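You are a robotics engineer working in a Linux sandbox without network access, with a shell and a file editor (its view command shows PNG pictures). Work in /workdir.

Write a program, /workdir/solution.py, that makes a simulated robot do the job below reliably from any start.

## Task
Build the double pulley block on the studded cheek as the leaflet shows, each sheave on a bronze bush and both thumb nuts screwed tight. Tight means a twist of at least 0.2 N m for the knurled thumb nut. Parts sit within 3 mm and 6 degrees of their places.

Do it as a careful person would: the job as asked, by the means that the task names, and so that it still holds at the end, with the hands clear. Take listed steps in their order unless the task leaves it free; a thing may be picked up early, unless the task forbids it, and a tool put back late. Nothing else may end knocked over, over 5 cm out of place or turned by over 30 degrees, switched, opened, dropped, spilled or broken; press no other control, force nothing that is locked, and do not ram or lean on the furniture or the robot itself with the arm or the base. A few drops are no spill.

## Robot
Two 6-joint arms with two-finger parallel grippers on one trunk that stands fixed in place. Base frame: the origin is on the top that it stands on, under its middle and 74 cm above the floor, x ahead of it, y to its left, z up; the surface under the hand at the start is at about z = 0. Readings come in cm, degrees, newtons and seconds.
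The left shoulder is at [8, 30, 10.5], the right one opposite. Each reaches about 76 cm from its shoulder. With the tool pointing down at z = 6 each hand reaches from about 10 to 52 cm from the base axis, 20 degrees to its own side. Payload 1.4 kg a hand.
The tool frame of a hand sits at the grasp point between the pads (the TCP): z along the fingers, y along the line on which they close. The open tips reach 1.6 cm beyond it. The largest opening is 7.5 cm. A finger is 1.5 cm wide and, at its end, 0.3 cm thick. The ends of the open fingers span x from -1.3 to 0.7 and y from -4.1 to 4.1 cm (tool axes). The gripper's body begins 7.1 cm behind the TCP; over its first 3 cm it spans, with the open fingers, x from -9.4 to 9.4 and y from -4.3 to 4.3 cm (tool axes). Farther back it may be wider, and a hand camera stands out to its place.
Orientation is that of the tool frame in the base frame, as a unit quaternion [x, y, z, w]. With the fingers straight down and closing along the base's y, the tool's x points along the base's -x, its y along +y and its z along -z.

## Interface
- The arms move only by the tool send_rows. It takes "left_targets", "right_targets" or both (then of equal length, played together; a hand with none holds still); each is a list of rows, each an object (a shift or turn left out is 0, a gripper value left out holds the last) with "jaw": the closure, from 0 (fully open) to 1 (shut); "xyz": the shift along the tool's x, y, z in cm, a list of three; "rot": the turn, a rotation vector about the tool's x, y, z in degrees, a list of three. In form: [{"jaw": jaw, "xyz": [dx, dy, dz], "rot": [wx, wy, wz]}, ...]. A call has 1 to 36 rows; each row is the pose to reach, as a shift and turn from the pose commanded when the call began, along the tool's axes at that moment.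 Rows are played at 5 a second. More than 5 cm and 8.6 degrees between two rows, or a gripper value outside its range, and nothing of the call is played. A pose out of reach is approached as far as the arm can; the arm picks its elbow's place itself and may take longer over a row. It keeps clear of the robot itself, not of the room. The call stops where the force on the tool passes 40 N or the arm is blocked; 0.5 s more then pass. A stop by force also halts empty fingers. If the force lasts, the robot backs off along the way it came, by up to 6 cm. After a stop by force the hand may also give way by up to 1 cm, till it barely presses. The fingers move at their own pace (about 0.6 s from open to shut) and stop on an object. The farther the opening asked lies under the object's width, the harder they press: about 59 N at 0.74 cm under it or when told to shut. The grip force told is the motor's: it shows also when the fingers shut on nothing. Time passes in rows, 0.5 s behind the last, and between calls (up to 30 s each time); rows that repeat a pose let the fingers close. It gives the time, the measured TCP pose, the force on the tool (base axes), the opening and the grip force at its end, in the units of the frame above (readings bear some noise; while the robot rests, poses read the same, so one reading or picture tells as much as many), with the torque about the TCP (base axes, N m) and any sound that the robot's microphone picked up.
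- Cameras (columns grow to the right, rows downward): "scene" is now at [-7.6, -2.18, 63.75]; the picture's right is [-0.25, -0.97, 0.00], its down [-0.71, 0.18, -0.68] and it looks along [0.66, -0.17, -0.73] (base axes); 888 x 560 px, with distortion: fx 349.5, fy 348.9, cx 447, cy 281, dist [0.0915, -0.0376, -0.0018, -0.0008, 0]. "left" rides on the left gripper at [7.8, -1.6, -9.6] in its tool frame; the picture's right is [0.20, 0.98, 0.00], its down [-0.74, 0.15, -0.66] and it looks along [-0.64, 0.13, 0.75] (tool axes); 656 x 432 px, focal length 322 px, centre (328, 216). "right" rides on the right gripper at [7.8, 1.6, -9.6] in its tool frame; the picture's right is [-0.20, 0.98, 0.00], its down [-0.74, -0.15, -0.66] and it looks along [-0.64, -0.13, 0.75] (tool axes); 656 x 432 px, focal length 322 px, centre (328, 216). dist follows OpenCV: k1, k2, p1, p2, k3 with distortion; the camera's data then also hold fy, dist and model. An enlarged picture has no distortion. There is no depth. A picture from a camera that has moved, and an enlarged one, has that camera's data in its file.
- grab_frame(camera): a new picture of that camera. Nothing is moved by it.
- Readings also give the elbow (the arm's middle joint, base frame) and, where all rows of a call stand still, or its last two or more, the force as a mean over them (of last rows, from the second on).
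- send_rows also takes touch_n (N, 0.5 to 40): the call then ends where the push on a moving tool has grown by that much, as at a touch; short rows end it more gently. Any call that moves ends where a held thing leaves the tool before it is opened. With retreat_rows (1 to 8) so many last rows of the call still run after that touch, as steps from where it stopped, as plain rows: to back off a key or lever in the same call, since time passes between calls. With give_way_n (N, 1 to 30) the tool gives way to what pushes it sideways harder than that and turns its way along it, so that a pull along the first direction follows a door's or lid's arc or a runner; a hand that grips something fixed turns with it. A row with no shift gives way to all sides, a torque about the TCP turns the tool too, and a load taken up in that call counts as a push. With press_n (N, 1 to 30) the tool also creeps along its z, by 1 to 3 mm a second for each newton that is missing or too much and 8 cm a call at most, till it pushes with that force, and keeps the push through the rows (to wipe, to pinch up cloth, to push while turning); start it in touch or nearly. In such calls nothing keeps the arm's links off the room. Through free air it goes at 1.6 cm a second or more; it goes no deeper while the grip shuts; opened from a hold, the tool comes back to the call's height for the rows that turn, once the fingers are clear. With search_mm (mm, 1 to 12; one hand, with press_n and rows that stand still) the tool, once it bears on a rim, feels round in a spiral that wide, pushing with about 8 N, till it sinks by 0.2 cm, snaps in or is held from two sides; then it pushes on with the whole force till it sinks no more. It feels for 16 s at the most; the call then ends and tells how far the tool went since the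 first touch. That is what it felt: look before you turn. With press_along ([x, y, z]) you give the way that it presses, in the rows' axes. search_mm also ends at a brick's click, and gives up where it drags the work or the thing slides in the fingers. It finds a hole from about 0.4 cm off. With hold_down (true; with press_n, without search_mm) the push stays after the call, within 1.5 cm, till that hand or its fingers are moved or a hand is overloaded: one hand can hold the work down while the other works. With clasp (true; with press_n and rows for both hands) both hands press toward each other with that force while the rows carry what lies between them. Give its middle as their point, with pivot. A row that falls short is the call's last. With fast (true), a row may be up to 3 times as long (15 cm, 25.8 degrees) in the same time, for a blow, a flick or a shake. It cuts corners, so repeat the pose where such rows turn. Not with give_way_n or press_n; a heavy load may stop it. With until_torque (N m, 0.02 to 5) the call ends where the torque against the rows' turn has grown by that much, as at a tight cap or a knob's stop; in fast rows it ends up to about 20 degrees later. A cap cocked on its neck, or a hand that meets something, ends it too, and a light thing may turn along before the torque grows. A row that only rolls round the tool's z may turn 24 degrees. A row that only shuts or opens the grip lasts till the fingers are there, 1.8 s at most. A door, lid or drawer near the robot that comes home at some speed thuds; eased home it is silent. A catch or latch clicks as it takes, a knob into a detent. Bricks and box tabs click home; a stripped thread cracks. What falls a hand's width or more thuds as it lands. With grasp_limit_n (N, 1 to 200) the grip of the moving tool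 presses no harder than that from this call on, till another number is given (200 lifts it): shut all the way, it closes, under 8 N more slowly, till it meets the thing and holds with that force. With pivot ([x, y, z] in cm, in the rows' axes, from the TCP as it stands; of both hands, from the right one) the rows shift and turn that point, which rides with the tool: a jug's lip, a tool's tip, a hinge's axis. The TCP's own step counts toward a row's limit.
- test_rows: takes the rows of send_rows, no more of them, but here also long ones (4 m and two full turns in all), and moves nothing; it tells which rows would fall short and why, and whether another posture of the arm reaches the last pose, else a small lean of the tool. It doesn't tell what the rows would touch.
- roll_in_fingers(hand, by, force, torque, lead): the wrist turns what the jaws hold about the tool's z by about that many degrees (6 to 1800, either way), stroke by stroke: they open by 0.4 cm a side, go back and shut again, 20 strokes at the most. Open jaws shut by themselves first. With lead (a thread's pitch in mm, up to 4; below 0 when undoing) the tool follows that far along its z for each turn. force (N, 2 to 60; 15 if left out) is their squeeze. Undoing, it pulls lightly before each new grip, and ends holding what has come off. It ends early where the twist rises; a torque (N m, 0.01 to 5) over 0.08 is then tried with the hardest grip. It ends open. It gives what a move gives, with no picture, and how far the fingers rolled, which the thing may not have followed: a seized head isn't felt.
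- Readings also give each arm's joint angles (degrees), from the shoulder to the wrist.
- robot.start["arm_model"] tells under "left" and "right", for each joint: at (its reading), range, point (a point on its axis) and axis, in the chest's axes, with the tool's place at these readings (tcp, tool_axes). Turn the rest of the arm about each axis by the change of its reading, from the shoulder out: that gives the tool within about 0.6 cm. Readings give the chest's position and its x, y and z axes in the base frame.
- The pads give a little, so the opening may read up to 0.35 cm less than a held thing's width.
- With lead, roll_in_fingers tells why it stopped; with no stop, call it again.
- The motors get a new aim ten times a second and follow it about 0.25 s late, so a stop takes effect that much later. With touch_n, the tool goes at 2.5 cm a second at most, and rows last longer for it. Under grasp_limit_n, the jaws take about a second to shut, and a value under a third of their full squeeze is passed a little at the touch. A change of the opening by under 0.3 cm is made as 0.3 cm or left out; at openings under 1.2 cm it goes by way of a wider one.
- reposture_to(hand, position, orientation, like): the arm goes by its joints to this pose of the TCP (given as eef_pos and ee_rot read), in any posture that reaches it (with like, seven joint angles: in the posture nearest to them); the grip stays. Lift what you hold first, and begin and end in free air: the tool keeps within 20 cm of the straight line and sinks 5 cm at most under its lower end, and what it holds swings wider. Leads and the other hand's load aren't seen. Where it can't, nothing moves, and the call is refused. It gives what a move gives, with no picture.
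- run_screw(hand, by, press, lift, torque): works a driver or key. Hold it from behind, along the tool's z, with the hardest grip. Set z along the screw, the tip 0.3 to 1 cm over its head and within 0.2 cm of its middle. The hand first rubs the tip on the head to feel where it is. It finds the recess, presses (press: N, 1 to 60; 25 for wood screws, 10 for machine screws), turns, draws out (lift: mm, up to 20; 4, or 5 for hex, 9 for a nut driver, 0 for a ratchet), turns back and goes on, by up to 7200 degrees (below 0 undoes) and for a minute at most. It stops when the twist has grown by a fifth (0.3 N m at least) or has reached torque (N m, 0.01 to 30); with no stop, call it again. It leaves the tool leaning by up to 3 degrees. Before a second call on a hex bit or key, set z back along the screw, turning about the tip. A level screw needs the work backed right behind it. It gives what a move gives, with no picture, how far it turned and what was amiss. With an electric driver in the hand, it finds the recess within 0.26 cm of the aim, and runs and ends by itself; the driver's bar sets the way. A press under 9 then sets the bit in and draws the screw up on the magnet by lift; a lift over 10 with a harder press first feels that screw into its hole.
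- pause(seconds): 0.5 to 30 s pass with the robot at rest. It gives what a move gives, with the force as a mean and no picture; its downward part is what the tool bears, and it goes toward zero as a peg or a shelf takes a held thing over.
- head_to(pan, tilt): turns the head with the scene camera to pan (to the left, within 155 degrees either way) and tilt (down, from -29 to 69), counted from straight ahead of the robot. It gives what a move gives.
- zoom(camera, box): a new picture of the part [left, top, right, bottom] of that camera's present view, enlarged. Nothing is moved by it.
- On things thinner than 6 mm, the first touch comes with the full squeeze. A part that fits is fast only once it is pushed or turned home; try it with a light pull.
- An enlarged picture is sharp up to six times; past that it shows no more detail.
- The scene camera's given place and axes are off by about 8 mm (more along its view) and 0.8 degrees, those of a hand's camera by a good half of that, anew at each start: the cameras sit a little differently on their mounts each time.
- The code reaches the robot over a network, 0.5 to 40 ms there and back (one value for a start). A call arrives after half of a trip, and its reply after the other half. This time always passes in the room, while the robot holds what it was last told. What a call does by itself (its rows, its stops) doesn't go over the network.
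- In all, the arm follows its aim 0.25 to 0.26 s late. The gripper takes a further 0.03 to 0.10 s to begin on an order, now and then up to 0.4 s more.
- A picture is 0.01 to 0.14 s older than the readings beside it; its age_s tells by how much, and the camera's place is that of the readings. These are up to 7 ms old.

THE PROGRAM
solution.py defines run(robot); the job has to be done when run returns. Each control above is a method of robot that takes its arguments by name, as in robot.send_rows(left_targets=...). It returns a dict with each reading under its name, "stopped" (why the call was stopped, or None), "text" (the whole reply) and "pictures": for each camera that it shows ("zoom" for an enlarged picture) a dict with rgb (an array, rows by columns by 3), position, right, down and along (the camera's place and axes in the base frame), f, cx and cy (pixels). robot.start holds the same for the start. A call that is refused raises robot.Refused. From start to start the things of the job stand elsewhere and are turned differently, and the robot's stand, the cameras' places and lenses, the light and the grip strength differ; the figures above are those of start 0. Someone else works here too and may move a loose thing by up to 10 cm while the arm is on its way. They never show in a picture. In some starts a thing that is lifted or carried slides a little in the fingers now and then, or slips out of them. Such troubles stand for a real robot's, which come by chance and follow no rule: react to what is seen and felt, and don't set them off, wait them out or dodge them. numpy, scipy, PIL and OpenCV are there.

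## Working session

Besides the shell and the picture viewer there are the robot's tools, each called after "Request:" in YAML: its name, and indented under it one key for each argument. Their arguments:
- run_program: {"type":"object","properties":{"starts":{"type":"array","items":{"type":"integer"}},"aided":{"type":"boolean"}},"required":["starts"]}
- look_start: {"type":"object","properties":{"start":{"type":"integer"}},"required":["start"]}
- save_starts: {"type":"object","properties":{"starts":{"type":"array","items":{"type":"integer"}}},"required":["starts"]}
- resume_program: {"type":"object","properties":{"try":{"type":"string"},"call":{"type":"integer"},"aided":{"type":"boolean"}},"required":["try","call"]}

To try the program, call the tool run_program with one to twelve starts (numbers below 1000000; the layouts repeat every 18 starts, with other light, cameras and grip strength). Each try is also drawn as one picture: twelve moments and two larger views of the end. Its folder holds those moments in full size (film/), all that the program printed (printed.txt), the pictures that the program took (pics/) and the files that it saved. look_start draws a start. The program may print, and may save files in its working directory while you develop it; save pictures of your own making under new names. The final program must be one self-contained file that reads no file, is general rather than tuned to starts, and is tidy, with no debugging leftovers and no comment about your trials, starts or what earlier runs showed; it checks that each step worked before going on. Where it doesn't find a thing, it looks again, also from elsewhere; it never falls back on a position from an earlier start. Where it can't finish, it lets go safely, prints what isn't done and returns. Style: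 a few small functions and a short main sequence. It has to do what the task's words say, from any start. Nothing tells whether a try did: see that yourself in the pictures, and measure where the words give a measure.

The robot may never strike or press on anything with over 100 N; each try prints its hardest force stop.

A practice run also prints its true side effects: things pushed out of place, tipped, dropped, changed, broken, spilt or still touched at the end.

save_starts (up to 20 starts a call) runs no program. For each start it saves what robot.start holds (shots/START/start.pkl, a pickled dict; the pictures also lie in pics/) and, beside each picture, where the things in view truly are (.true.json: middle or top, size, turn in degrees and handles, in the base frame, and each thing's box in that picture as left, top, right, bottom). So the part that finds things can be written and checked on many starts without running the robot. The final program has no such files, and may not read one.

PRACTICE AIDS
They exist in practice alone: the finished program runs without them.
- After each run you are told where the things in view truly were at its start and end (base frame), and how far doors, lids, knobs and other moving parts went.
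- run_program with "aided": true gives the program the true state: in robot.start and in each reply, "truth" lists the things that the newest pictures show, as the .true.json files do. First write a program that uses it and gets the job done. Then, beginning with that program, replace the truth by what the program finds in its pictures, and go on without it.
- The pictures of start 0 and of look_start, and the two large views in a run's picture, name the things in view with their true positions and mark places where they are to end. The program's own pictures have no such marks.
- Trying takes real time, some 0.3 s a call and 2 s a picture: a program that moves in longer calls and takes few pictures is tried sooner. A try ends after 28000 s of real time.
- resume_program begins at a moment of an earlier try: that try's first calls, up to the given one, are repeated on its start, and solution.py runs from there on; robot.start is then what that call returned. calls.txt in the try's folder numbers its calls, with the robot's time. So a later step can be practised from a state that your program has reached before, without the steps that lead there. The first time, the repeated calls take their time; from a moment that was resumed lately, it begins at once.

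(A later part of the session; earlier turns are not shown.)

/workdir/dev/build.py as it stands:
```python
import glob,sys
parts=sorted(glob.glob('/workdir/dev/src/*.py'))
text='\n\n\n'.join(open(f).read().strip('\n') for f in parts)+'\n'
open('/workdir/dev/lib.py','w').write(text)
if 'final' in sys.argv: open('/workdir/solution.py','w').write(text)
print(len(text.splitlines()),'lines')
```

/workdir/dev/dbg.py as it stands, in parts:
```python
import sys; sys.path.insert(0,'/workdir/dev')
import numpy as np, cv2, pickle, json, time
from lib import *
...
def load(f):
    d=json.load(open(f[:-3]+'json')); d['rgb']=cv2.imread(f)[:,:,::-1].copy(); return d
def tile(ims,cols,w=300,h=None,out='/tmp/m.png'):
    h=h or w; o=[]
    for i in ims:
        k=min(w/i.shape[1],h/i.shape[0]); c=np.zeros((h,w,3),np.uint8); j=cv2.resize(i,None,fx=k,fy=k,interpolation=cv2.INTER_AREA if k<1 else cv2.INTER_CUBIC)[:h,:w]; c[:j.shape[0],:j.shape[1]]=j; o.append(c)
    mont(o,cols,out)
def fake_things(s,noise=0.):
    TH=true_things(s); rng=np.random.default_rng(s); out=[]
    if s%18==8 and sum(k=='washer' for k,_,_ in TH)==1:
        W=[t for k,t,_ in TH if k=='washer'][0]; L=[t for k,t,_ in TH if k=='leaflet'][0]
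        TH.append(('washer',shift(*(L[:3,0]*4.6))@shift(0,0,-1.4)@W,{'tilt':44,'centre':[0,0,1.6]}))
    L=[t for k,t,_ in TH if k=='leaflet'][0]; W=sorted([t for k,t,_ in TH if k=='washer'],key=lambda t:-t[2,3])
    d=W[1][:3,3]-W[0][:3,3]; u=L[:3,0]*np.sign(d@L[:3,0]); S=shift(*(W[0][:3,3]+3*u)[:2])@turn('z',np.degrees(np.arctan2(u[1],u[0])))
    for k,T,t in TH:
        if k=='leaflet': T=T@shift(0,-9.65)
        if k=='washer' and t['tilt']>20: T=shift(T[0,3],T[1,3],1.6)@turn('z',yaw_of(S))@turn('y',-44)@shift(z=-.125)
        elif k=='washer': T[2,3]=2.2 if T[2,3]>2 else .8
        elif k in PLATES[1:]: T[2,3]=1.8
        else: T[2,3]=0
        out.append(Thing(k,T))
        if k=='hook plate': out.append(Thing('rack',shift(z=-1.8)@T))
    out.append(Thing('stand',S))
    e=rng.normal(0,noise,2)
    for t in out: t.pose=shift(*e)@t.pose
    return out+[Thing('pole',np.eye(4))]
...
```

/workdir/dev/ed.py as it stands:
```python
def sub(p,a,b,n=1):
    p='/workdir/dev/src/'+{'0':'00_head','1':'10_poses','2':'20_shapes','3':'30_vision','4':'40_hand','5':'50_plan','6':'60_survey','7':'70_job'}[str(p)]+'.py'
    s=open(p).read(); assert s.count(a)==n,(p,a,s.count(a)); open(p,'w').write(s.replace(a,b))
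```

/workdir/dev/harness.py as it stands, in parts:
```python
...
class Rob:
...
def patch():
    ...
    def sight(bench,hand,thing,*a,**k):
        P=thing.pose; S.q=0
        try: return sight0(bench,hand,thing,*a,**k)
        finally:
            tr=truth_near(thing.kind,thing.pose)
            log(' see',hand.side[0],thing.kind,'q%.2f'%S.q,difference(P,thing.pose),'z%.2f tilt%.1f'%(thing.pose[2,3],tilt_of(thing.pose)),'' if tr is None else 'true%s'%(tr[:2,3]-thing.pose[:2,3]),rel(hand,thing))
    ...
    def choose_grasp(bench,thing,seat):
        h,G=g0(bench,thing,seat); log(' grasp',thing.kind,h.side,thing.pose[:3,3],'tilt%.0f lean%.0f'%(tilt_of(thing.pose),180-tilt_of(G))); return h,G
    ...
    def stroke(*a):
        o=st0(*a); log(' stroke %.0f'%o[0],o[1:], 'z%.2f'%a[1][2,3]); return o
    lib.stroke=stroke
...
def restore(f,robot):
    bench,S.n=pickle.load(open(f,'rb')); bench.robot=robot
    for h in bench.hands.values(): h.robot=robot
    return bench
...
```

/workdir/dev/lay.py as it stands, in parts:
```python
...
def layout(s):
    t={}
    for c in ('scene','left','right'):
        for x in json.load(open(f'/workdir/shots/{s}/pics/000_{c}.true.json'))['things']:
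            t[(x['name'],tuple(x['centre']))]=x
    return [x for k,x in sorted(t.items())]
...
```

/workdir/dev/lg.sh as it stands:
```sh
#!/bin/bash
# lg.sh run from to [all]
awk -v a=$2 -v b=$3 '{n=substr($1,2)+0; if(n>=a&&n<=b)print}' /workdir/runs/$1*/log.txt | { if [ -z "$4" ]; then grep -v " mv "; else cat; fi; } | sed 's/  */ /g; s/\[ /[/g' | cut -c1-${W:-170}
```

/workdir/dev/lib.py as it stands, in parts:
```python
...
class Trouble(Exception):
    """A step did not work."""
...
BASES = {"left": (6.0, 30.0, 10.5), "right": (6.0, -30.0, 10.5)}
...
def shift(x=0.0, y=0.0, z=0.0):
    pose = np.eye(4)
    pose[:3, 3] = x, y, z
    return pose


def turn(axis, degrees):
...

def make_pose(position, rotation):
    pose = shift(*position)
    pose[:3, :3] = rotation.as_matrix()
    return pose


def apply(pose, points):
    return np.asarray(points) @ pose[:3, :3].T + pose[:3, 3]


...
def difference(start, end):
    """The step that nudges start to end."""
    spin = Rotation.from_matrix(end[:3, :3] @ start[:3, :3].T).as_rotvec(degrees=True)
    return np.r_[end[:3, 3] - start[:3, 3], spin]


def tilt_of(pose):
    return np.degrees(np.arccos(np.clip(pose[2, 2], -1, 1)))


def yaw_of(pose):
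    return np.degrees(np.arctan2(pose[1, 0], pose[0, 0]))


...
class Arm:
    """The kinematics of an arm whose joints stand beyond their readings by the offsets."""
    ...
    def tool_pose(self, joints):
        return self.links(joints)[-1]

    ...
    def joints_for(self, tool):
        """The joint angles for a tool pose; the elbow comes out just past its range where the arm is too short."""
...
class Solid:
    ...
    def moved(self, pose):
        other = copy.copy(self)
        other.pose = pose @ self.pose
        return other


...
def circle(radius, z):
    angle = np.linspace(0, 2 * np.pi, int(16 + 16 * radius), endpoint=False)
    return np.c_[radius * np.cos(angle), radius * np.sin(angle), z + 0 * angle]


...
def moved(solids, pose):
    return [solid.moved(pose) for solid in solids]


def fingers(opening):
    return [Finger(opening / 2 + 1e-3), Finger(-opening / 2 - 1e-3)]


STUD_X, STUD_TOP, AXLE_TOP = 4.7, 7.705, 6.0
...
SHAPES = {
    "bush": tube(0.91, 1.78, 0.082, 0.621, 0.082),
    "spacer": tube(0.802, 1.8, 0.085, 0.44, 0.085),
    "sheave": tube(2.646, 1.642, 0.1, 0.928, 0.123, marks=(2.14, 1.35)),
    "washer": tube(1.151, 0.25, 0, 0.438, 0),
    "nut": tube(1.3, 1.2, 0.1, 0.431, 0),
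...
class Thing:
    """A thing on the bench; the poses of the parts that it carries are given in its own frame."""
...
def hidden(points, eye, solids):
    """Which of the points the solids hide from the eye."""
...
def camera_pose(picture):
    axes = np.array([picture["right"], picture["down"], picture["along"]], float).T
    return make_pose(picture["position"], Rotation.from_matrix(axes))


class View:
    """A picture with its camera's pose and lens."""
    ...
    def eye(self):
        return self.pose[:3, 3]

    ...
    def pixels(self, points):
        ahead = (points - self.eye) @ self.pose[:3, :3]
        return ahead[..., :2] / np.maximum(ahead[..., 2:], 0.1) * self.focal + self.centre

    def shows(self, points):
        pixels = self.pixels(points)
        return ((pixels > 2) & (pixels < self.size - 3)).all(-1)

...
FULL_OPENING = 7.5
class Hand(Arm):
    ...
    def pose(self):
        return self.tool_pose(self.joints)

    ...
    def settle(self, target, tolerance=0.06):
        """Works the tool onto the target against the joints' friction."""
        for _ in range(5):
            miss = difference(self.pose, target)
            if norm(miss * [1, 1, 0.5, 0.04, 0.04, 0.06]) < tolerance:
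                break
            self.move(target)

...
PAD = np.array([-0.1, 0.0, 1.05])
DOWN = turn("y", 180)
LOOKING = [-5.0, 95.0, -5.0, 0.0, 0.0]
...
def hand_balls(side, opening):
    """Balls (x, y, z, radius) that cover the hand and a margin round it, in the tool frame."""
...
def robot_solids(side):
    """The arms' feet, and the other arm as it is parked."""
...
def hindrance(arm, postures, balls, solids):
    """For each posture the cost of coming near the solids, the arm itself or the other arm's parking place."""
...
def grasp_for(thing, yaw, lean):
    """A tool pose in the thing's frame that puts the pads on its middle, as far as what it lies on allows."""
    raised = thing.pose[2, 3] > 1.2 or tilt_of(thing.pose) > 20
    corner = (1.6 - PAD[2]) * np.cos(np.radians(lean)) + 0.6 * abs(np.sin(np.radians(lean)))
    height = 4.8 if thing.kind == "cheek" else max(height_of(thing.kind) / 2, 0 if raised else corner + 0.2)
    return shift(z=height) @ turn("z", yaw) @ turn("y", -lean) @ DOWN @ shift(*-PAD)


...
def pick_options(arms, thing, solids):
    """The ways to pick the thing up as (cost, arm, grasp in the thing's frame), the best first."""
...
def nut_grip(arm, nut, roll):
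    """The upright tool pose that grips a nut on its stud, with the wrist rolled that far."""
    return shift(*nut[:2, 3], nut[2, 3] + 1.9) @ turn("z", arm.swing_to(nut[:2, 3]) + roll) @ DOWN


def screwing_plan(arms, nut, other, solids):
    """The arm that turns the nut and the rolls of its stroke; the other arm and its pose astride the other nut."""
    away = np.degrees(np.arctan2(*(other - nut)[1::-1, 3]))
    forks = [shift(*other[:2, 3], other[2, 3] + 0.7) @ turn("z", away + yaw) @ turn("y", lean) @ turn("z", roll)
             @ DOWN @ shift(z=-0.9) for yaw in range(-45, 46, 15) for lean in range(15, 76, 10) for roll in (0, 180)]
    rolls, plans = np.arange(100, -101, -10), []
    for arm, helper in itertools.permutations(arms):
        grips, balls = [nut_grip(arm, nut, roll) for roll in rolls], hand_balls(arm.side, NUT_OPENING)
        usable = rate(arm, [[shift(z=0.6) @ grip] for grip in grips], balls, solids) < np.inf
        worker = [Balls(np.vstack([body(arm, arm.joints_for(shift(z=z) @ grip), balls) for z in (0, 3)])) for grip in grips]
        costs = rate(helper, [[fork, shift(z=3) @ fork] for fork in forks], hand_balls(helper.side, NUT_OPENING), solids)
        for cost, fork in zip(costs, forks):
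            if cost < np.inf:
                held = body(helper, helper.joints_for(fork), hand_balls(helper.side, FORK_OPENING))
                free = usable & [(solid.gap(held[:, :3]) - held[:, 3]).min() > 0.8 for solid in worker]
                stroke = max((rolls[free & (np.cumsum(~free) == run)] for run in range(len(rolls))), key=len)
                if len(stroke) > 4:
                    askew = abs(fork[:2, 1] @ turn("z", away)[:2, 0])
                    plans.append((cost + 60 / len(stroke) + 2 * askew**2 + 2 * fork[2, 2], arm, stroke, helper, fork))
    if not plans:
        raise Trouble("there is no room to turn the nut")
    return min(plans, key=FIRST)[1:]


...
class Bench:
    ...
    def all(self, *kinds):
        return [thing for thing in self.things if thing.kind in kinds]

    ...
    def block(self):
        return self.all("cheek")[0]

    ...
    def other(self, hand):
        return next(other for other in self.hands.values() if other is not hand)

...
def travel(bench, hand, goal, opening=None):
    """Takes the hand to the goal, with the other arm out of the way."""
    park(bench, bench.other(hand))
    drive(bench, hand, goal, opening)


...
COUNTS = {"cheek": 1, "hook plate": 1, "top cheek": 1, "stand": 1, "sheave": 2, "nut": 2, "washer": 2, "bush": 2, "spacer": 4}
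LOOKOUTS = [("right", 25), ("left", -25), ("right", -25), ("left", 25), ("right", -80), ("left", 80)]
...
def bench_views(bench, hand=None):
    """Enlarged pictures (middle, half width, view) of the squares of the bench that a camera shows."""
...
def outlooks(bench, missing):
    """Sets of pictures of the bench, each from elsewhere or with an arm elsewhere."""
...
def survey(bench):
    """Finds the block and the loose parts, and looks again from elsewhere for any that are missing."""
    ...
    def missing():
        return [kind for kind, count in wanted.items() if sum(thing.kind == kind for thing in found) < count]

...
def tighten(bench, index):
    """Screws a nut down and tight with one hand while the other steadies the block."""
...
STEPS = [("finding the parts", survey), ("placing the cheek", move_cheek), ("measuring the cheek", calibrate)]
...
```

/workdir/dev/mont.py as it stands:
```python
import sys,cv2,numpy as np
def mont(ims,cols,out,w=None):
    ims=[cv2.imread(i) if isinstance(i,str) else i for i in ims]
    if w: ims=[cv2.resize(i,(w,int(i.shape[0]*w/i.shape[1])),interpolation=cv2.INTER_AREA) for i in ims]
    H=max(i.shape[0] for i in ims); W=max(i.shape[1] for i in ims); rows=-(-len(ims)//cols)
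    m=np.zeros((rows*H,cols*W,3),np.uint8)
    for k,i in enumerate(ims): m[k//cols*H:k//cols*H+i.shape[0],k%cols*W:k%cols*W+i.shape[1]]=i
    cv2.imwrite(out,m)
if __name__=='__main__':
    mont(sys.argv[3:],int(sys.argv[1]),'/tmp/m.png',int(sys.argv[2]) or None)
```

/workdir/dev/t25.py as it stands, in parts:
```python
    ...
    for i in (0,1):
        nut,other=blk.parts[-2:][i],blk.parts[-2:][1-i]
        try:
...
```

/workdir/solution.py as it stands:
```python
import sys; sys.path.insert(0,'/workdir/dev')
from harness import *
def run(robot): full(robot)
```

```bash
cd /workdir; W=200 dev/lg.sh 028_start50 0 230 all | grep "drive" | cut -c1-50 | tr '\n' ';'; echo; export PYTHONPATH=dev:$PYTHONPATH OMP_NUM_THREADS=1; cat > /tmp/a.py <<'E'
from dbg import *
import glob
ims=[]; P=np.array([13.8,-39.7,.8])
for f in sorted(glob.glob('/workdir/runs/028_start50/pics/*.json')):
    n=int(f.split('/')[-1].split('_')[0])
    if n>225 or 'true' in f: continue
    d=json.load(open(f))
    if 'position' not in d: continue
    im=[g for g in glob.glob(f[:-4]+'*') if g[-3:] in('png','jpg')][0]; d['rgb']=cv2.imread(im)[:,:,::-1].copy()
    v=View(d,camera_pose(d)); u=v.pixels(P)
    if (abs(u-v.size/2)<v.size*.42).all():
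        i=d['rgb'][:,:,::-1].copy(); cv2.circle(i,tuple(u.astype(int).tolist()),40,(0,255,0),1); cv2.putText(i,f.split('/')[-1][:12],(5,25),0,.9,(0,255,255),2); ims.append(i)
print(len(ims)); tile(ims[-20:],5,300,200)
E
python3 /tmp/a.py
```

```text
[26 48] mv r 21 [38.35 -36.49 11.76] miss [-0.11 -;[28 57] mv r 19 [26.19 -20.79 18.16] miss [0.33 -0;[50 85] mv r 26 [12.96 -42.66 14.36] miss [-0.35 -;[51 91] mv l 26 [25.95 20.8 18.44] miss [0.09 0.06;[73 114] mv l 26 [13.5 42.64 14.3 ] miss [0.19 -0.;[74 118] mv r 13 [25.88 -39.14 18.48] miss [0.02 0;[96 143] mv r 13 [13.22 -42.79 14.24] miss [-0.09 ;[97 146] mv l 13 [25.7 39.12 18.21] miss [-0.16 -0;[119 165] mv l 13 [13.37 43.03 14.41] miss [0.06 0;[121 168] mv r 10 [9.83 -51.49 18.28] miss [0.03 0;[143 190] mv r 10 [13.27 -42.7 14.47] miss [-0.04 ;[144 193] mv l 10 [9.79 51.21 18.35] miss [-0.01 -;[166 212] mv l 10 [13.12 42.93 14.24] miss [-0.19 ;[167 217] mv r 26 [26.11 -20.92 18.1 ] miss [0.25 ;[174 239] mv r 26 [13.16 -42.7 13.99] miss [-0.15 ;[175 245] mv l 26 [25.96 20.72 18.34] miss [0.1 -0;[182 266] mv l 26 [13.5 42.62 14.23] miss [0.19 -0;[183 269] mv r 13 [25.8 -39.32 18.55] miss [-0.06 ;[189 288] mv r 13 [13.41 -42.59 14.15] miss [0.1 0;[190 291] mv l 13 [25.61 39.08 18.39] miss [-0.25 ;[196 306] mv l 13 [13.56 42.97 14.31] miss [0.25 0;[198 309] mv r 10 [9.94 -51.4 18.38] miss [0.14 0.;[202 317] mv r 10 [13.25 -42.84 14.39] miss [-0.06;[203 319] mv l 10 [9.55 51.35 18.29] miss [-0.25 -;[207 327] mv l 10 [13.19 42.96 14.4 ] miss [-0.12 ;[208 331] mv r 15 [2. -51.14 11.01] miss [0.12 -0.;[210 334] mv r 4 [4.12 -51.83 10.47] miss [-0.25 0;[225 354] mv r 42 [18.74 -1.62 8.43] miss [-0.03 -;
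37
```

View /tmp/m.png

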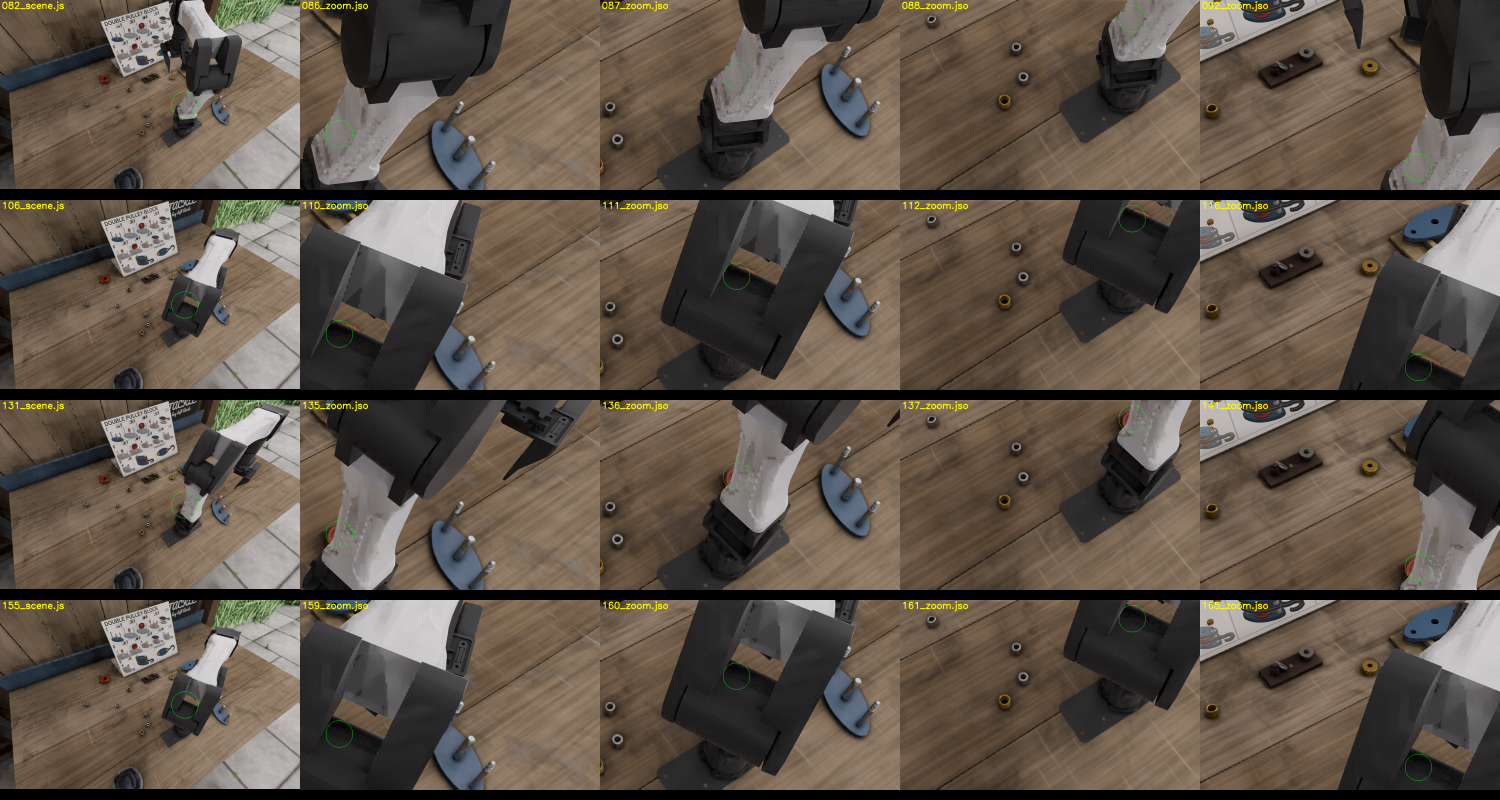

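```bash
cd /workdir; export PYTHONPATH=dev:$PYTHONPATH OMP_NUM_THREADS=1; python3 - <<'E'
from ed import sub
# survey
sub(6,'''LOOKOUTS = [("right", 25), ("left", -25), ("right", -25), ("left", 25), ("right", -80), ("left", 80)]''',
'''LOOKOUTS = [(25, 0), (-15, -100), (-80, 0), (-105, 100), (-25, 0)]''')
sub(5,'''LOOKING = [-5.0, 95.0, -5.0, 0.0, 0.0]
''','')
sub(6,'''    for close, (side, swing) in itertools.product((False, True), LOOKOUTS):
        with contextlib.suppress(Trouble):
            hand = bench.hands[side]
            travel(bench, hand, hand.tool_pose([swing, *LOOKING]))
            yield bench_views(bench, hand if close else None)''','''    for (swing, roll), (side, sign) in itertools.product(LOOKOUTS, (("right", 1), ("left", -1))):
        with contextlib.suppress(Trouble):
            hand = bench.hands[side]
            travel(bench, hand, hand.tool_pose([sign * swing, -5, 98, -8, 0, sign * roll]), None if hand.load else FULL_OPENING)
            yield bench_views(bench)
            yield bench_views(bench, hand)''')
sub(6,'middle)[1] < 12]','middle)[1] < 24]')
sub(6,'''def survey(bench):
    """Finds the block and the loose parts, and looks again from elsewhere for any that are missing."""
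''','''def survey(bench, needed=tuple(COUNTS)):
    """Finds the block and the loose parts, and looks again from elsewhere for any needed ones that are missing."""
''')
sub(6,'''    finds, fixtures = [], bench.all("rack", "stand")
''','''    finds, fixtures = [], [thing for thing in bench.all("rack", "stand", "cheek") if not thing.lost and thing not in loads]
''')
sub(6,'''    for views in outlooks(bench, missing):''','''    for views in outlooks(bench, lambda: set(missing()) & set(needed)):''')
sub(6,'''        if not missing():
            break
''','')
sub(6,'''def outlooks(bench, missing):
    """Sets of pictures of the bench, each from elsewhere or with an arm elsewhere."""
    yield bench_views(bench)
''','''def outlooks(bench, missing):
    """Sets of pictures of the bench, each from elsewhere or with an arm elsewhere, for as long as things are missing."""
    yield bench_views(bench)
''')
sub(6,'''            hand = bench.hands[side]
            travel(bench, hand, hand.tool_pose([sign * swing, -5, 98, -8, 0, sign * roll]), None if hand.load else FULL_OPENING)
            yield bench_views(bench)
            yield bench_views(bench, hand)''','''            hand = bench.hands[side]
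            if missing():
                travel(bench, hand, hand.tool_pose([sign * swing, -5, 98, -8, 0, sign * roll]), FULL_OPENING)
                yield bench_views(bench)
            if missing():
                yield bench_views(bench, hand)''')
sub(6,'''    other = bench.other(hand)
    solids =''','''    other, opening = bench.other(hand), None if hand.load else opening
    solids =''')
sub(6,'''poses[costs.argmin()], None if hand.load else FULL_OPENING)''','''poses[costs.argmin()], FULL_OPENING)''')
sub(6,'''        if merit > (0.68 if kind == "stand" else 0.95):''','''        if merit > (0.68 if kind == "stand" or known.parts else 0.95):''')
sub(7,'''STEPS = [("finding the parts", survey), ("placing the cheek", move_cheek), ("measuring the cheek", calibrate)]''',
'''STEPS = [("finding the cheek", functools.partial(survey, needed=["cheek"])), ("placing the cheek", move_cheek),
         ("measuring the cheek", calibrate), ("finding the parts", survey)]''')
# sight threshold
sub(6,'''def sight(bench, hand, thing, reach=0.0):''','''def sight(bench, hand, thing, reach=0.0, least=0.5):''')
sub(6,'''    if quality < 0.5:
        thing.lost''','''    if quality < least:
        thing.lost''')
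sub(7,'''    sight(bench, hand, block, 2.0)
    hand.settle(shift(z=2.5)''','''    sight(bench, hand, block, 1.5, least=0.4)
    hand.settle(shift(z=2.5)''')
# grasps
sub(5,'''    ways = [(grasp_for(thing, yaw, lean), lean) for yaw in yaws
            for lean in (0, 6, 12, 18, 24, 30, 35, 40, 44, 47, -10, -20, -30, -40)]
    ways = [(local, lean) for local, lean in ways if abs((thing.pose @ local)[2, 1]) < 0.15]
''','''    leans = (0, 6, 12, 18, 24, 30, 35, 40, 44, 47, -10, -20, -30, -40) if tilt_of(thing.pose) < 8 else range(-70, 71, 5)
    ways = [(grasp_for(thing, yaw, lean), lean) for yaw in yaws for lean in leans]
    ways = [(local, lean) for local, lean in ways if abs((thing.pose @ local)[2, 1]) < 0.25]
''')
# fork
sub(5,'''@ turn("z", away + yaw) @ turn("y", lean) @ turn("z", roll)
             @ DOWN @ shift(z=-0.9) for yaw''','''@ turn("z", away + yaw) @ shift(-0.6) @ turn("y", lean)
             @ turn("z", roll) @ DOWN @ shift(z=-0.9)
             for yaw''')
sub(7,'''def stroke(hand, nut, rolls):
    """Grips the nut, turns it through the rolls and lets go. Gives the angle, and whether the twist ended it."""
    grips = [nut_grip(hand, nut, roll) for roll in np.linspace(rolls[0], rolls[-1], (rolls[0] - rolls[-1]) // 7)]
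    hand.settle(shift(z=difference(grips[0], hand.pose)[2]) @ grips[0], 0.3)
    hand.settle(grips[0], 0.15)
''','''def stroke(hand, nut, home, rolls):
    """Grips the nut, turns it through the rolls while keeping it near home, and lets go.

    Gives the angle, and whether the twist ended the stroke.
    """
    back = shift(*np.clip(home - nut[:2, 3], -0.4, 0.4))
    grips = [nut_grip(hand, back @ nut, roll) for roll in np.linspace(rolls[0], rolls[-1], (rolls[0] - rolls[-1]) // 7)]
    first = nut_grip(hand, nut, rolls[0])
    hand.settle(shift(z=difference(first, hand.pose)[2]) @ first, 0.3)
    hand.settle(first, 0.15)
''')
sub(7,'''    turned, stops = 0, 0
    while stops < 2:
        if turned > 3600:
            raise Trouble("the nut does not come tight")
        sight(bench, hand, block, 1.5)
        angle, stopped = stroke(hand, block.pose @ nut.pose, rolls)
''','''    sight(bench, hand, block, 1.5)
    home, turned, stops = (block.pose @ nut.pose)[:2, 3], 0, 0
    while stops < 2:
        if turned > 3600:
            raise Trouble("the nut does not come tight")
        angle, stopped = stroke(hand, block.pose @ nut.pose, home, rolls)
        sight(bench, hand, block, 1.5)
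''')
E
python3 dev/build.py
python3 - <<'E'
p='/workdir/dev/dbg.py'; s=open(p).read()
s=s.replace("shift(*(L[:3,0]*4.6))@shift(0,0,-1.4)@W","shift(*(L[:3,0]*-4.6))@shift(0,0,-1.4)@W")
s=s.replace("@turn('z',yaw_of(S))@turn('y',-44)","@turn('z',yaw_of(S)+float(os.environ.get('WY',0)))@turn('y',-44)").replace("import numpy as np, cv2","import os, numpy as np, cv2")
open(p,'w').write(s)
p='/workdir/dev/harness.py'; s=open(p).read()
s=s.replace("'z%.2f'%a[1][2,3]); return o","'z%.2f'%a[1][2,3],'from home',a[1][:2,3]-a[2]); return o")
open(p,'w').write(s)
E
cat > /tmp/a.py <<'E'
from harness import *
B=restore('/workdir/runs/028_start44/cp_13.pkl',None)
th=B.all('washer')[1]; P=th.pose.copy(); post=apply(B.all('stand')[0].pose,[-3,0,0])
for rot in range(0,360,30):
    th.pose=shift(*post)@turn('z',rot)@shift(*-post)@P
    try:
        h,l=choose_grasp(B,th,B.block.pose@shift(4.7,0,6)); G=th.pose@l
        print(rot,h.side,'rel %.0f abs %.0f slope %.2f'%(180-tilt_of(l),180-tilt_of(G),G[2,1]),h.joints_for(G).round())
    except Trouble as e: print(rot,e)
# coverage of hand lookouts
h=B.hands['right']; h.opening=7.5
G=np.array([(x,y,.8) for y in range(-78,-10,3) for x in range(-18,60,3)]); cov=np.zeros(len(G),int)
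for sw,roll in LOOKOUTS:
    q=np.array([sw,-5,98,-8,0,roll]); T=h.tool_pose(q); v=View(h.lens,T@h.mount)
    print(sw,roll,hindrance(h,[q],hand_balls('right',7.5),B.solids()),T[:3,3],v.eye,v.pose[:3,2])
    sq=[m for m in [np.array([x,y,0.]) for x in range(-10,71,20) for y in range(-60,61,20)] if v.shows(m) and norm(m[:2]-v.eye[:2])<1.6*v.eye[2]]
    ins=np.any([(abs(G-m)[:,:2]<=10).all(1) for m in sq],0)
    cov+=ins&v.shows(G)&~hidden(G,v.eye,moved(fingers(7.5),T)+robot_solids('right')[:2])
print('\n'.join(''.join(map(str,r)) for r in cov.reshape(23,-1)[::-1]))
E
python3 /tmp/a.py
```

```text
1443 lines
0 right rel 55 abs 12 slope 0.01 [ 29.  57.  41. -16.  -8. -48.]
30 right rel 60 abs 17 slope 0.01 [ 31.  51.  54. -30.  -5. -19.]
60 right rel 60 abs 17 slope 0.01 [ 31.  51.  53. -30.   3.   9.]
90 right rel 60 abs 17 slope 0.01 [ 31.  53.  49. -25.  11.  38.]
120 left rel 0 abs 43 slope -0.01 [-30.  42.  77. -60. -32. -40.]
150 left rel 15 abs 28 slope -0.01 [-36.  45.  67. -49.  -6. -11.]
180 right rel 0 abs 43 slope -0.01 [ 42.  34.  88. -57. -37. -53.]
210 right rel 0 abs 43 slope 0.11 [ 36.  23. 108. -82. -17. -29.]
240 right rel 15 abs 28 slope -0.01 [ 30.  31.  89. -59.   5.   9.]
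270 right rel 0 abs 43 slope -0.13 [ 23.  27. 101. -71.  30.  49.]
300 right rel 0 abs 43 slope -0.13 [ 19.  43.  73. -34.  43.  88.]
330 right rel 40 abs 8 slope 0.13 [ 23.  54.  49. -19.   6. -65.]
25 0 [0.] [ 26.65 -20.35  17.19] [ 18.23 -22.34  26.37] [ 0.7   0.18 -0.69]
-15 -100 [0.] [ 34.06 -32.62  17.64] [ 38.04 -26.22  27.75] [-0.33 -0.54 -0.77]
-80 0 [0.] [ 10.39 -51.58  17.19] [ 10.65 -42.94  26.37] [-0.01 -0.72 -0.69]
-105 100 [0.] [ -4.72 -55.01  17.64] [-11.95 -51.76  27.45] [ 0.61 -0.25 -0.75]
-25 0 [0.] [ 26.65 -39.11  17.19] [ 19.72 -33.94  26.37] [ 0.58 -0.42 -0.69]
00000000000000111111111111
00000000000000111111111111
00000000000000111111111111
00000000000000111111222222
00000000000000011111222211
00000000000000011111211111
00000000001222233332222111
00000000002222223333322220
00000011222221123333332111
00000011111101223333222111
00000011111112223333333321
00000011111012222223333333
00000011100112222212233333
00112222113334444423222222
01112222233334444432222222
01122222333334444222222222
11122223333334444322222222
11122233333334444322022222
11222223333333444322012221
11222223233333343322002221
00000000000000000000000000
00000000000000000000000000
00000000000000000000000000
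```

```bash
cd /workdir; export PYTHONPATH=dev:$PYTHONPATH OMP_NUM_THREADS=1; python3 - <<'E'
from ed import sub
sub(6,'for y in range(-60, 61, 20)]','for y in range(-80, 81, 20)]')
E
python3 dev/build.py; (python3 dev/t25.py -2 0 1 2 3 4 5 6 7 8 > /tmp/o1 2>&1 & python3 dev/t25.py -2 9 10 11 12 13 14 15 16 17 > /tmp/o2 2>&1; wait); cat /tmp/o1 /tmp/o2 | sed 's/ \(bu\|sh\|sp\|ch\|ho\|to\|nu\)[LR]\(\/[0-9]*\)\?//g'
```

```text
1443 lines
0 (20,3,120) waR waR/6 Tl200/65 Tr100/75 26s
1 (22,2,141) waR waR/6 Tl200/65 Tr150/75 25s
2 (24,-2,60) waL/24 waR/18 Tl100/75 Tr70/75 25s
3 (19,0,90) waR waL/12 Tl200/65 Tr80/75 26s
4 (19,-2,90) waL waR Tl200/65 Tr80/75 24s
5 (19,-2,90) waR waR Tl200/65 Tr80/75 24s
6 (19,4,120) waR/6 waR Tl200/65 Tr90/75 25s
7 (18,3,90) waR waR/20 Tl200/65 Tr70/65 23s
8 (25,0,90) WASHER! there is no way to grip the washer waR/18 Tl200/65 Tr100/75 22s
9 (18,-9,15) waR waR Tl200/65 Tr90/75 30s
10 (24,-2,60) waL waR Tl100/75 Tr70/75 27s
11 (25,2,120) waR waR Tl200/65 Tr100/75 26s
12 (25,2,135) waR waR Tl200/65 Tr140/75 27s
13 (19,-2,90) waR waR Tl200/65 Tr80/75 24s
14 (19,-2,90) waR/30 waR Tl200/65 Tr80/75 22s
15 (18,3,105) waR waR Tl200/65 Tr80/65 25s
16 (19,-2,90) waR waR Tl200/65 Tr80/75 21s
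17 (18,8,150) waL waR/12 Tl100/45 Tr130/75 28s
```

```bash
cd /workdir; export PYTHONPATH=dev:$PYTHONPATH OMP_NUM_THREADS=1; python3 - <<'E'
p='/workdir/dev/src/50_plan.py'; s=open(p).read()
a=s.index('    forks = ['); b=s.index('    rolls, plans')
s=s[:a]+'''    forks = [shift(*other[:3, 3]) @ turn("z", away + yaw) @ shift(-1.2, 0, 0.25 + 0.58 * np.sin(np.radians(lean)))
             @ turn("y", lean) @ turn("z", roll) @ DOWN @ shift(z=-1.6)
             for yaw in range(-45, 46, 15) for lean in range(25, 76, 5) for roll in (0, 180)]
'''+s[b:]
open(p,'w').write(s)
E
python3 dev/build.py; cat > dev/t26.py <<'E'
from dbg import *
import lib
def stack(P,hook=0):
    B=Thing('cheek',P)
    for k,x,z in STEPS: B.parts.append(Thing(k,shift(x*STUD_X,0,z)@turn('z',hook*(k=='hook plate'))))
    return B
arms=[Arm(s) for s in BASES]
for a in arms: a.offsets[3]=-1
for x,y,yaw in ((20,3,120),(22,2,141),(24,-2,60),(19,0,90),(18,3,90),(25,0,90),(18,-9,15),(25,2,120),(18,3,105),(18,8,150)):
    out=[]
    for hook in (0,180):
      for sg in (1,-1):
        for second in (0,1):
            B=stack(shift(x,y)@turn('z',yaw),hook); other=B.parts[-1 if sg>0 else -2]; other.pose[2,3]=6.25 if second else 7
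            try:
                h,rolls,hl,P=screwing_plan(arms,B.pose@shift(sg*STUD_X,0,6.25),B.pose@other.pose,B.solids+SHAPES['pole'])
                out.append('%s%3d/%.0f%s/%.1f'%(h.side[0],rolls[0]-rolls[-1],180-tilt_of(P),'u' if P[2,0]>0 else 'd',abs(P[:3,1]@B.pose[:3,0])))
            except Trouble: out.append('FAIL')
    print(x,y,yaw,*out,flush=True)
E
time python3 dev/t26.py
```

```text
1443 lines
20 3 120 l200/60u/0.0 l200/60u/0.0 r 90/65d/0.0 r100/70d/0.3 l200/60u/0.3 l 70/50u/0.3 r200/70u/0.7 r100/70d/0.3
22 2 141 l200/60u/0.3 l200/60u/0.3 r140/70d/0.3 r130/70d/0.0 l200/60u/0.3 l 90/45u/0.0 r140/70d/0.3 r130/70d/0.0
24 -2 60 l120/70d/0.3 l100/70d/0.3 r200/60u/0.3 r 70/75d/0.5 l120/70d/0.3 l100/70d/0.3 r200/60u/0.0 r200/60u/0.0
19 0 90 l200/65u/0.5 l200/65u/0.5 r200/60u/0.3 r 80/70d/0.3 l200/60u/0.3 l 80/70d/0.3 r200/65u/0.5 r200/65u/0.5
18 3 90 l200/65u/0.5 l200/65u/0.5 r200/60u/0.3 r 70/65d/0.3 l 80/70d/0.3 l 80/70d/0.3 r200/60u/0.3 r200/65u/0.3
25 0 90 l200/60u/0.3 l200/65u/0.3 r200/60u/0.3 r100/75d/0.3 l200/60u/0.3 l100/75d/0.3 r200/60u/0.3 r200/65u/0.3
18 -9 15 l200/60u/0.0 l200/60u/0.0 r200/60u/0.5 r110/45u/0.3 l160/55u/0.0 l140/70d/0.0 r200/60u/0.5 r200/60u/0.5
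25 2 120 l200/60u/0.0 l200/60u/0.0 r120/70d/0.3 r110/70d/0.0 l200/60u/0.3 l 70/75d/0.5 r120/70d/0.3 r110/70d/0.0
18 3 105 l200/65u/0.3 l200/65u/0.3 r 80/65d/0.0 r 80/65d/0.0 l 90/60u/0.3 l 70/70d/0.3 r200/65u/0.5 r200/65u/0.5
18 8 150 l200/60u/0.3 l200/60u/0.3 r120/50u/0.0 r140/50u/0.3 l200/60u/0.3 l100/45u/0.3 r200/60u/0.0 r200/60u/0.0
real	2m22.679s
user	1m43.856s
sys	0m38.771s
```

```bash
cd /workdir; export PYTHONPATH=dev:$PYTHONPATH OMP_NUM_THREADS=1; cat > /tmp/a.py <<'E'
from dbg import *
T=fake_things(8); arms=[Arm(s) for s in BASES]
for a in arms: a.offsets[3]=-2
th=[t for t in T if t.kind=='washer'][1]; print(th.pose, th.middle,[t.pose[:3,3] for t in T if t.kind=='stand'])
for skip in ('','leaflet','stand','washer'):
    O=pick_options(arms,th,[s for t in T if t.kind!=skip and t is not th for s in t.solids]); print(skip,len(O),[(round(float(c),1),a.side,round(180-tilt_of(l)),round(180-tilt_of(th.pose@l)),a.joints_for(th.pose@l).round().tolist()) for c,a,l in O[:3]])
E
python3 /tmp/a.py; python3 - <<'E'
import sys; sys.path.insert(0,'/workdir/dev')
from lay import layout
for s in (7,8,14): print([t for t in layout(s) if 'washer' in t['name']])
E
```

```text
[[-0.5  -0.72  0.48 49.44]
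 [ 0.52 -0.69 -0.5  -4.73]
 [ 0.69  0.    0.72  1.51]
 [ 0.    0.    0.    1.  ]] [49.5  -4.79  1.6 ] [array([50.62, -5.94,  0.  ])]
 4 [(11.1, 'right', 60, 16, [40.0, 55.0, 51.0, -17.0, -16.0, 94.0]), (11.3, 'right', 55, 11, [39.0, 55.0, 49.0, -15.0, -11.0, 95.0]), (11.3, 'right', 65, 21, [42.0, 55.0, 53.0, -19.0, -21.0, 92.0])]
leaflet 4 [(11.1, 'right', 60, 16, [40.0, 55.0, 51.0, -17.0, -16.0, 94.0]), (11.3, 'right', 55, 11, [39.0, 55.0, 49.0, -15.0, -11.0, 95.0]), (11.3, 'right', 65, 21, [42.0, 55.0, 53.0, -19.0, -21.0, 92.0])]
stand 39 [(5.7, 'right', 35, 11, [31.0, 49.0, 56.0, -19.0, 10.0, 110.0]), (5.8, 'right', 40, 8, [33.0, 47.0, 61.0, -23.0, 6.0, 108.0]), (5.9, 'right', 40, 14, [23.0, 52.0, 53.0, -25.0, 10.0, -55.0])]
washer 4 [(11.1, 'right', 60, 16, [40.0, 55.0, 51.0, -17.0, -16.0, 94.0]), (11.3, 'right', 55, 11, [39.0, 55.0, 49.0, -15.0, -11.0, 95.0]), (11.3, 'right', 65, 21, [42.0, 55.0, 53.0, -19.0, -21.0, 92.0])]
[{'name': 'thick washer', 'centre': [44.9, -0.4, 2.3], 'size': [2.3, 2.3, 0.2], 'yaw': -45.0, 'tilt': 0, 'foot_top_z': [2.2, 2.5]}, {'name': 'thick washer', 'centre': [48.5, -3.3, 1.6], 'size': [2.3, 2.3, 0.2], 'yaw': -39.0, 'tilt': 43, 'foot_top_z': [0.5, 2.7]}]
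[{'name': 'thick washer', 'centre': [52.7, -8.1, 2.3], 'size': [2.3, 2.3, 0.2], 'yaw': -45.0, 'tilt': 0, 'foot_top_z': [2.2, 2.5], 'box': [629, 194, 656, 220]}]
[{'name': 'thick washer', 'centre': [41.5, -38.0, 2.3], 'size': [2.3, 2.3, 0.2], 'yaw': -90.0, 'tilt': 0, 'foot_top_z': [2.2, 2.5], 'box': [201, 131, 237, 163]}, {'name': 'thick washer', 'centre': [41.7, -33.4, 1.6], 'size': [2.3, 2.3, 0.2], 'yaw': -107.0, 'tilt': 45, 'foot_top_z': [0.5, 2.8], 'box': [274, 122, 301, 153]}]
```

```bash
cd /workdir; export PYTHONPATH=dev:$PYTHONPATH OMP_NUM_THREADS=1; python3 - <<'E'
from ed import sub
sub(5,'''    raised = thing.pose[2, 3] > 1.2 or tilt_of(thing.pose) > 20
''','''    leaning = tilt_of(thing.pose) > 20
    raised = leaning or thing.pose[2, 3] > 1.2
''')
sub(5,'''@ DOWN @ shift(*-PAD)
''','''@ DOWN @ shift(*-PAD) @ shift(z=-0.2 * leaning)
''')
sub(7,'''    nut, other = block.parts[-2:][index], block.parts[-2:][1 - index]
''','''    hook = next(part for part in block.parts if part.kind == "hook plate")
    nut, other = sorted(block.parts[-2:], key=lambda nut: nut.pose[0, 3] * hook.pose[0, 0], reverse=at_hook)
''')
sub(7,'def tighten(bench, index):','def tighten(bench, at_hook):')
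sub(7,'functools.partial(tighten, index=index)) for index in (0, 1)]','functools.partial(tighten, at_hook=at_hook)) for at_hook in (False, True)]')
E
python3 dev/build.py; python3 /tmp/a.py | tail -4 | head -1;  sed -i 's/nut,other=blk.parts\[-2:\]\[i\],blk.parts\[-2:\]\[1-i\]/nut,other=sorted(blk.parts[-2:],key=lambda n:n.pose[0,3]*blk.parts[4].pose[0,0],reverse=bool(i))/' dev/t25.py; (for w in 0 27; do WY=$w python3 dev/t25.py -2 8 7 14; done > /tmp/o1 2>&1 & python3 dev/t25.py -2 0 2 9 15 17 > /tmp/o2 2>&1; wait); cat /tmp/o1 /tmp/o2 | sed 's/ \(bu\|sh\|sp\|ch\|ho\|to\|nu\)[LR]\(\/[0-9]*\)\?//g'
```

```text
1445 lines
 15 [(8.8, 'right', 35, 11, [31.0, 49.0, 56.0, -19.0, 10.0, 111.0]), (8.8, 'right', 40, 8, [33.0, 47.0, 61.0, -23.0, 6.0, 108.0]), (9.1, 'right', 45, 7, [25.0, 56.0, 45.0, -18.0, 2.0, -64.0])]
8 (25,0,90) waR/35 waR/18 Tr200/60 Tl200/65 38s
7 (18,3,90) waR waL Tr200/60 Tl200/65 41s
14 (19,-2,90) waR/15 waR Tr80/70 Tl200/65 35s
8 (25,0,90) waR/60 waR/18 Tr200/60 Tl200/65 29s
7 (18,3,90) waR waR Tr200/60 Tl200/65 33s
14 (19,-2,90) waR/40 waR Tr80/70 Tl200/65 32s
0 (20,3,120) waR waR/6 Tr110/70 Tl200/60 40s
2 (24,-2,60) waL/24 waR/18 Tr200/60 Tl110/70 38s
9 (18,-9,15) waR waR Tr200/60 Tl200/60 41s
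15 (18,3,105) waR waR Tr80/65 Tl200/65 29s
17 (18,8,150) waL waR/12 Tl200/60 Tr200/60 42s
```

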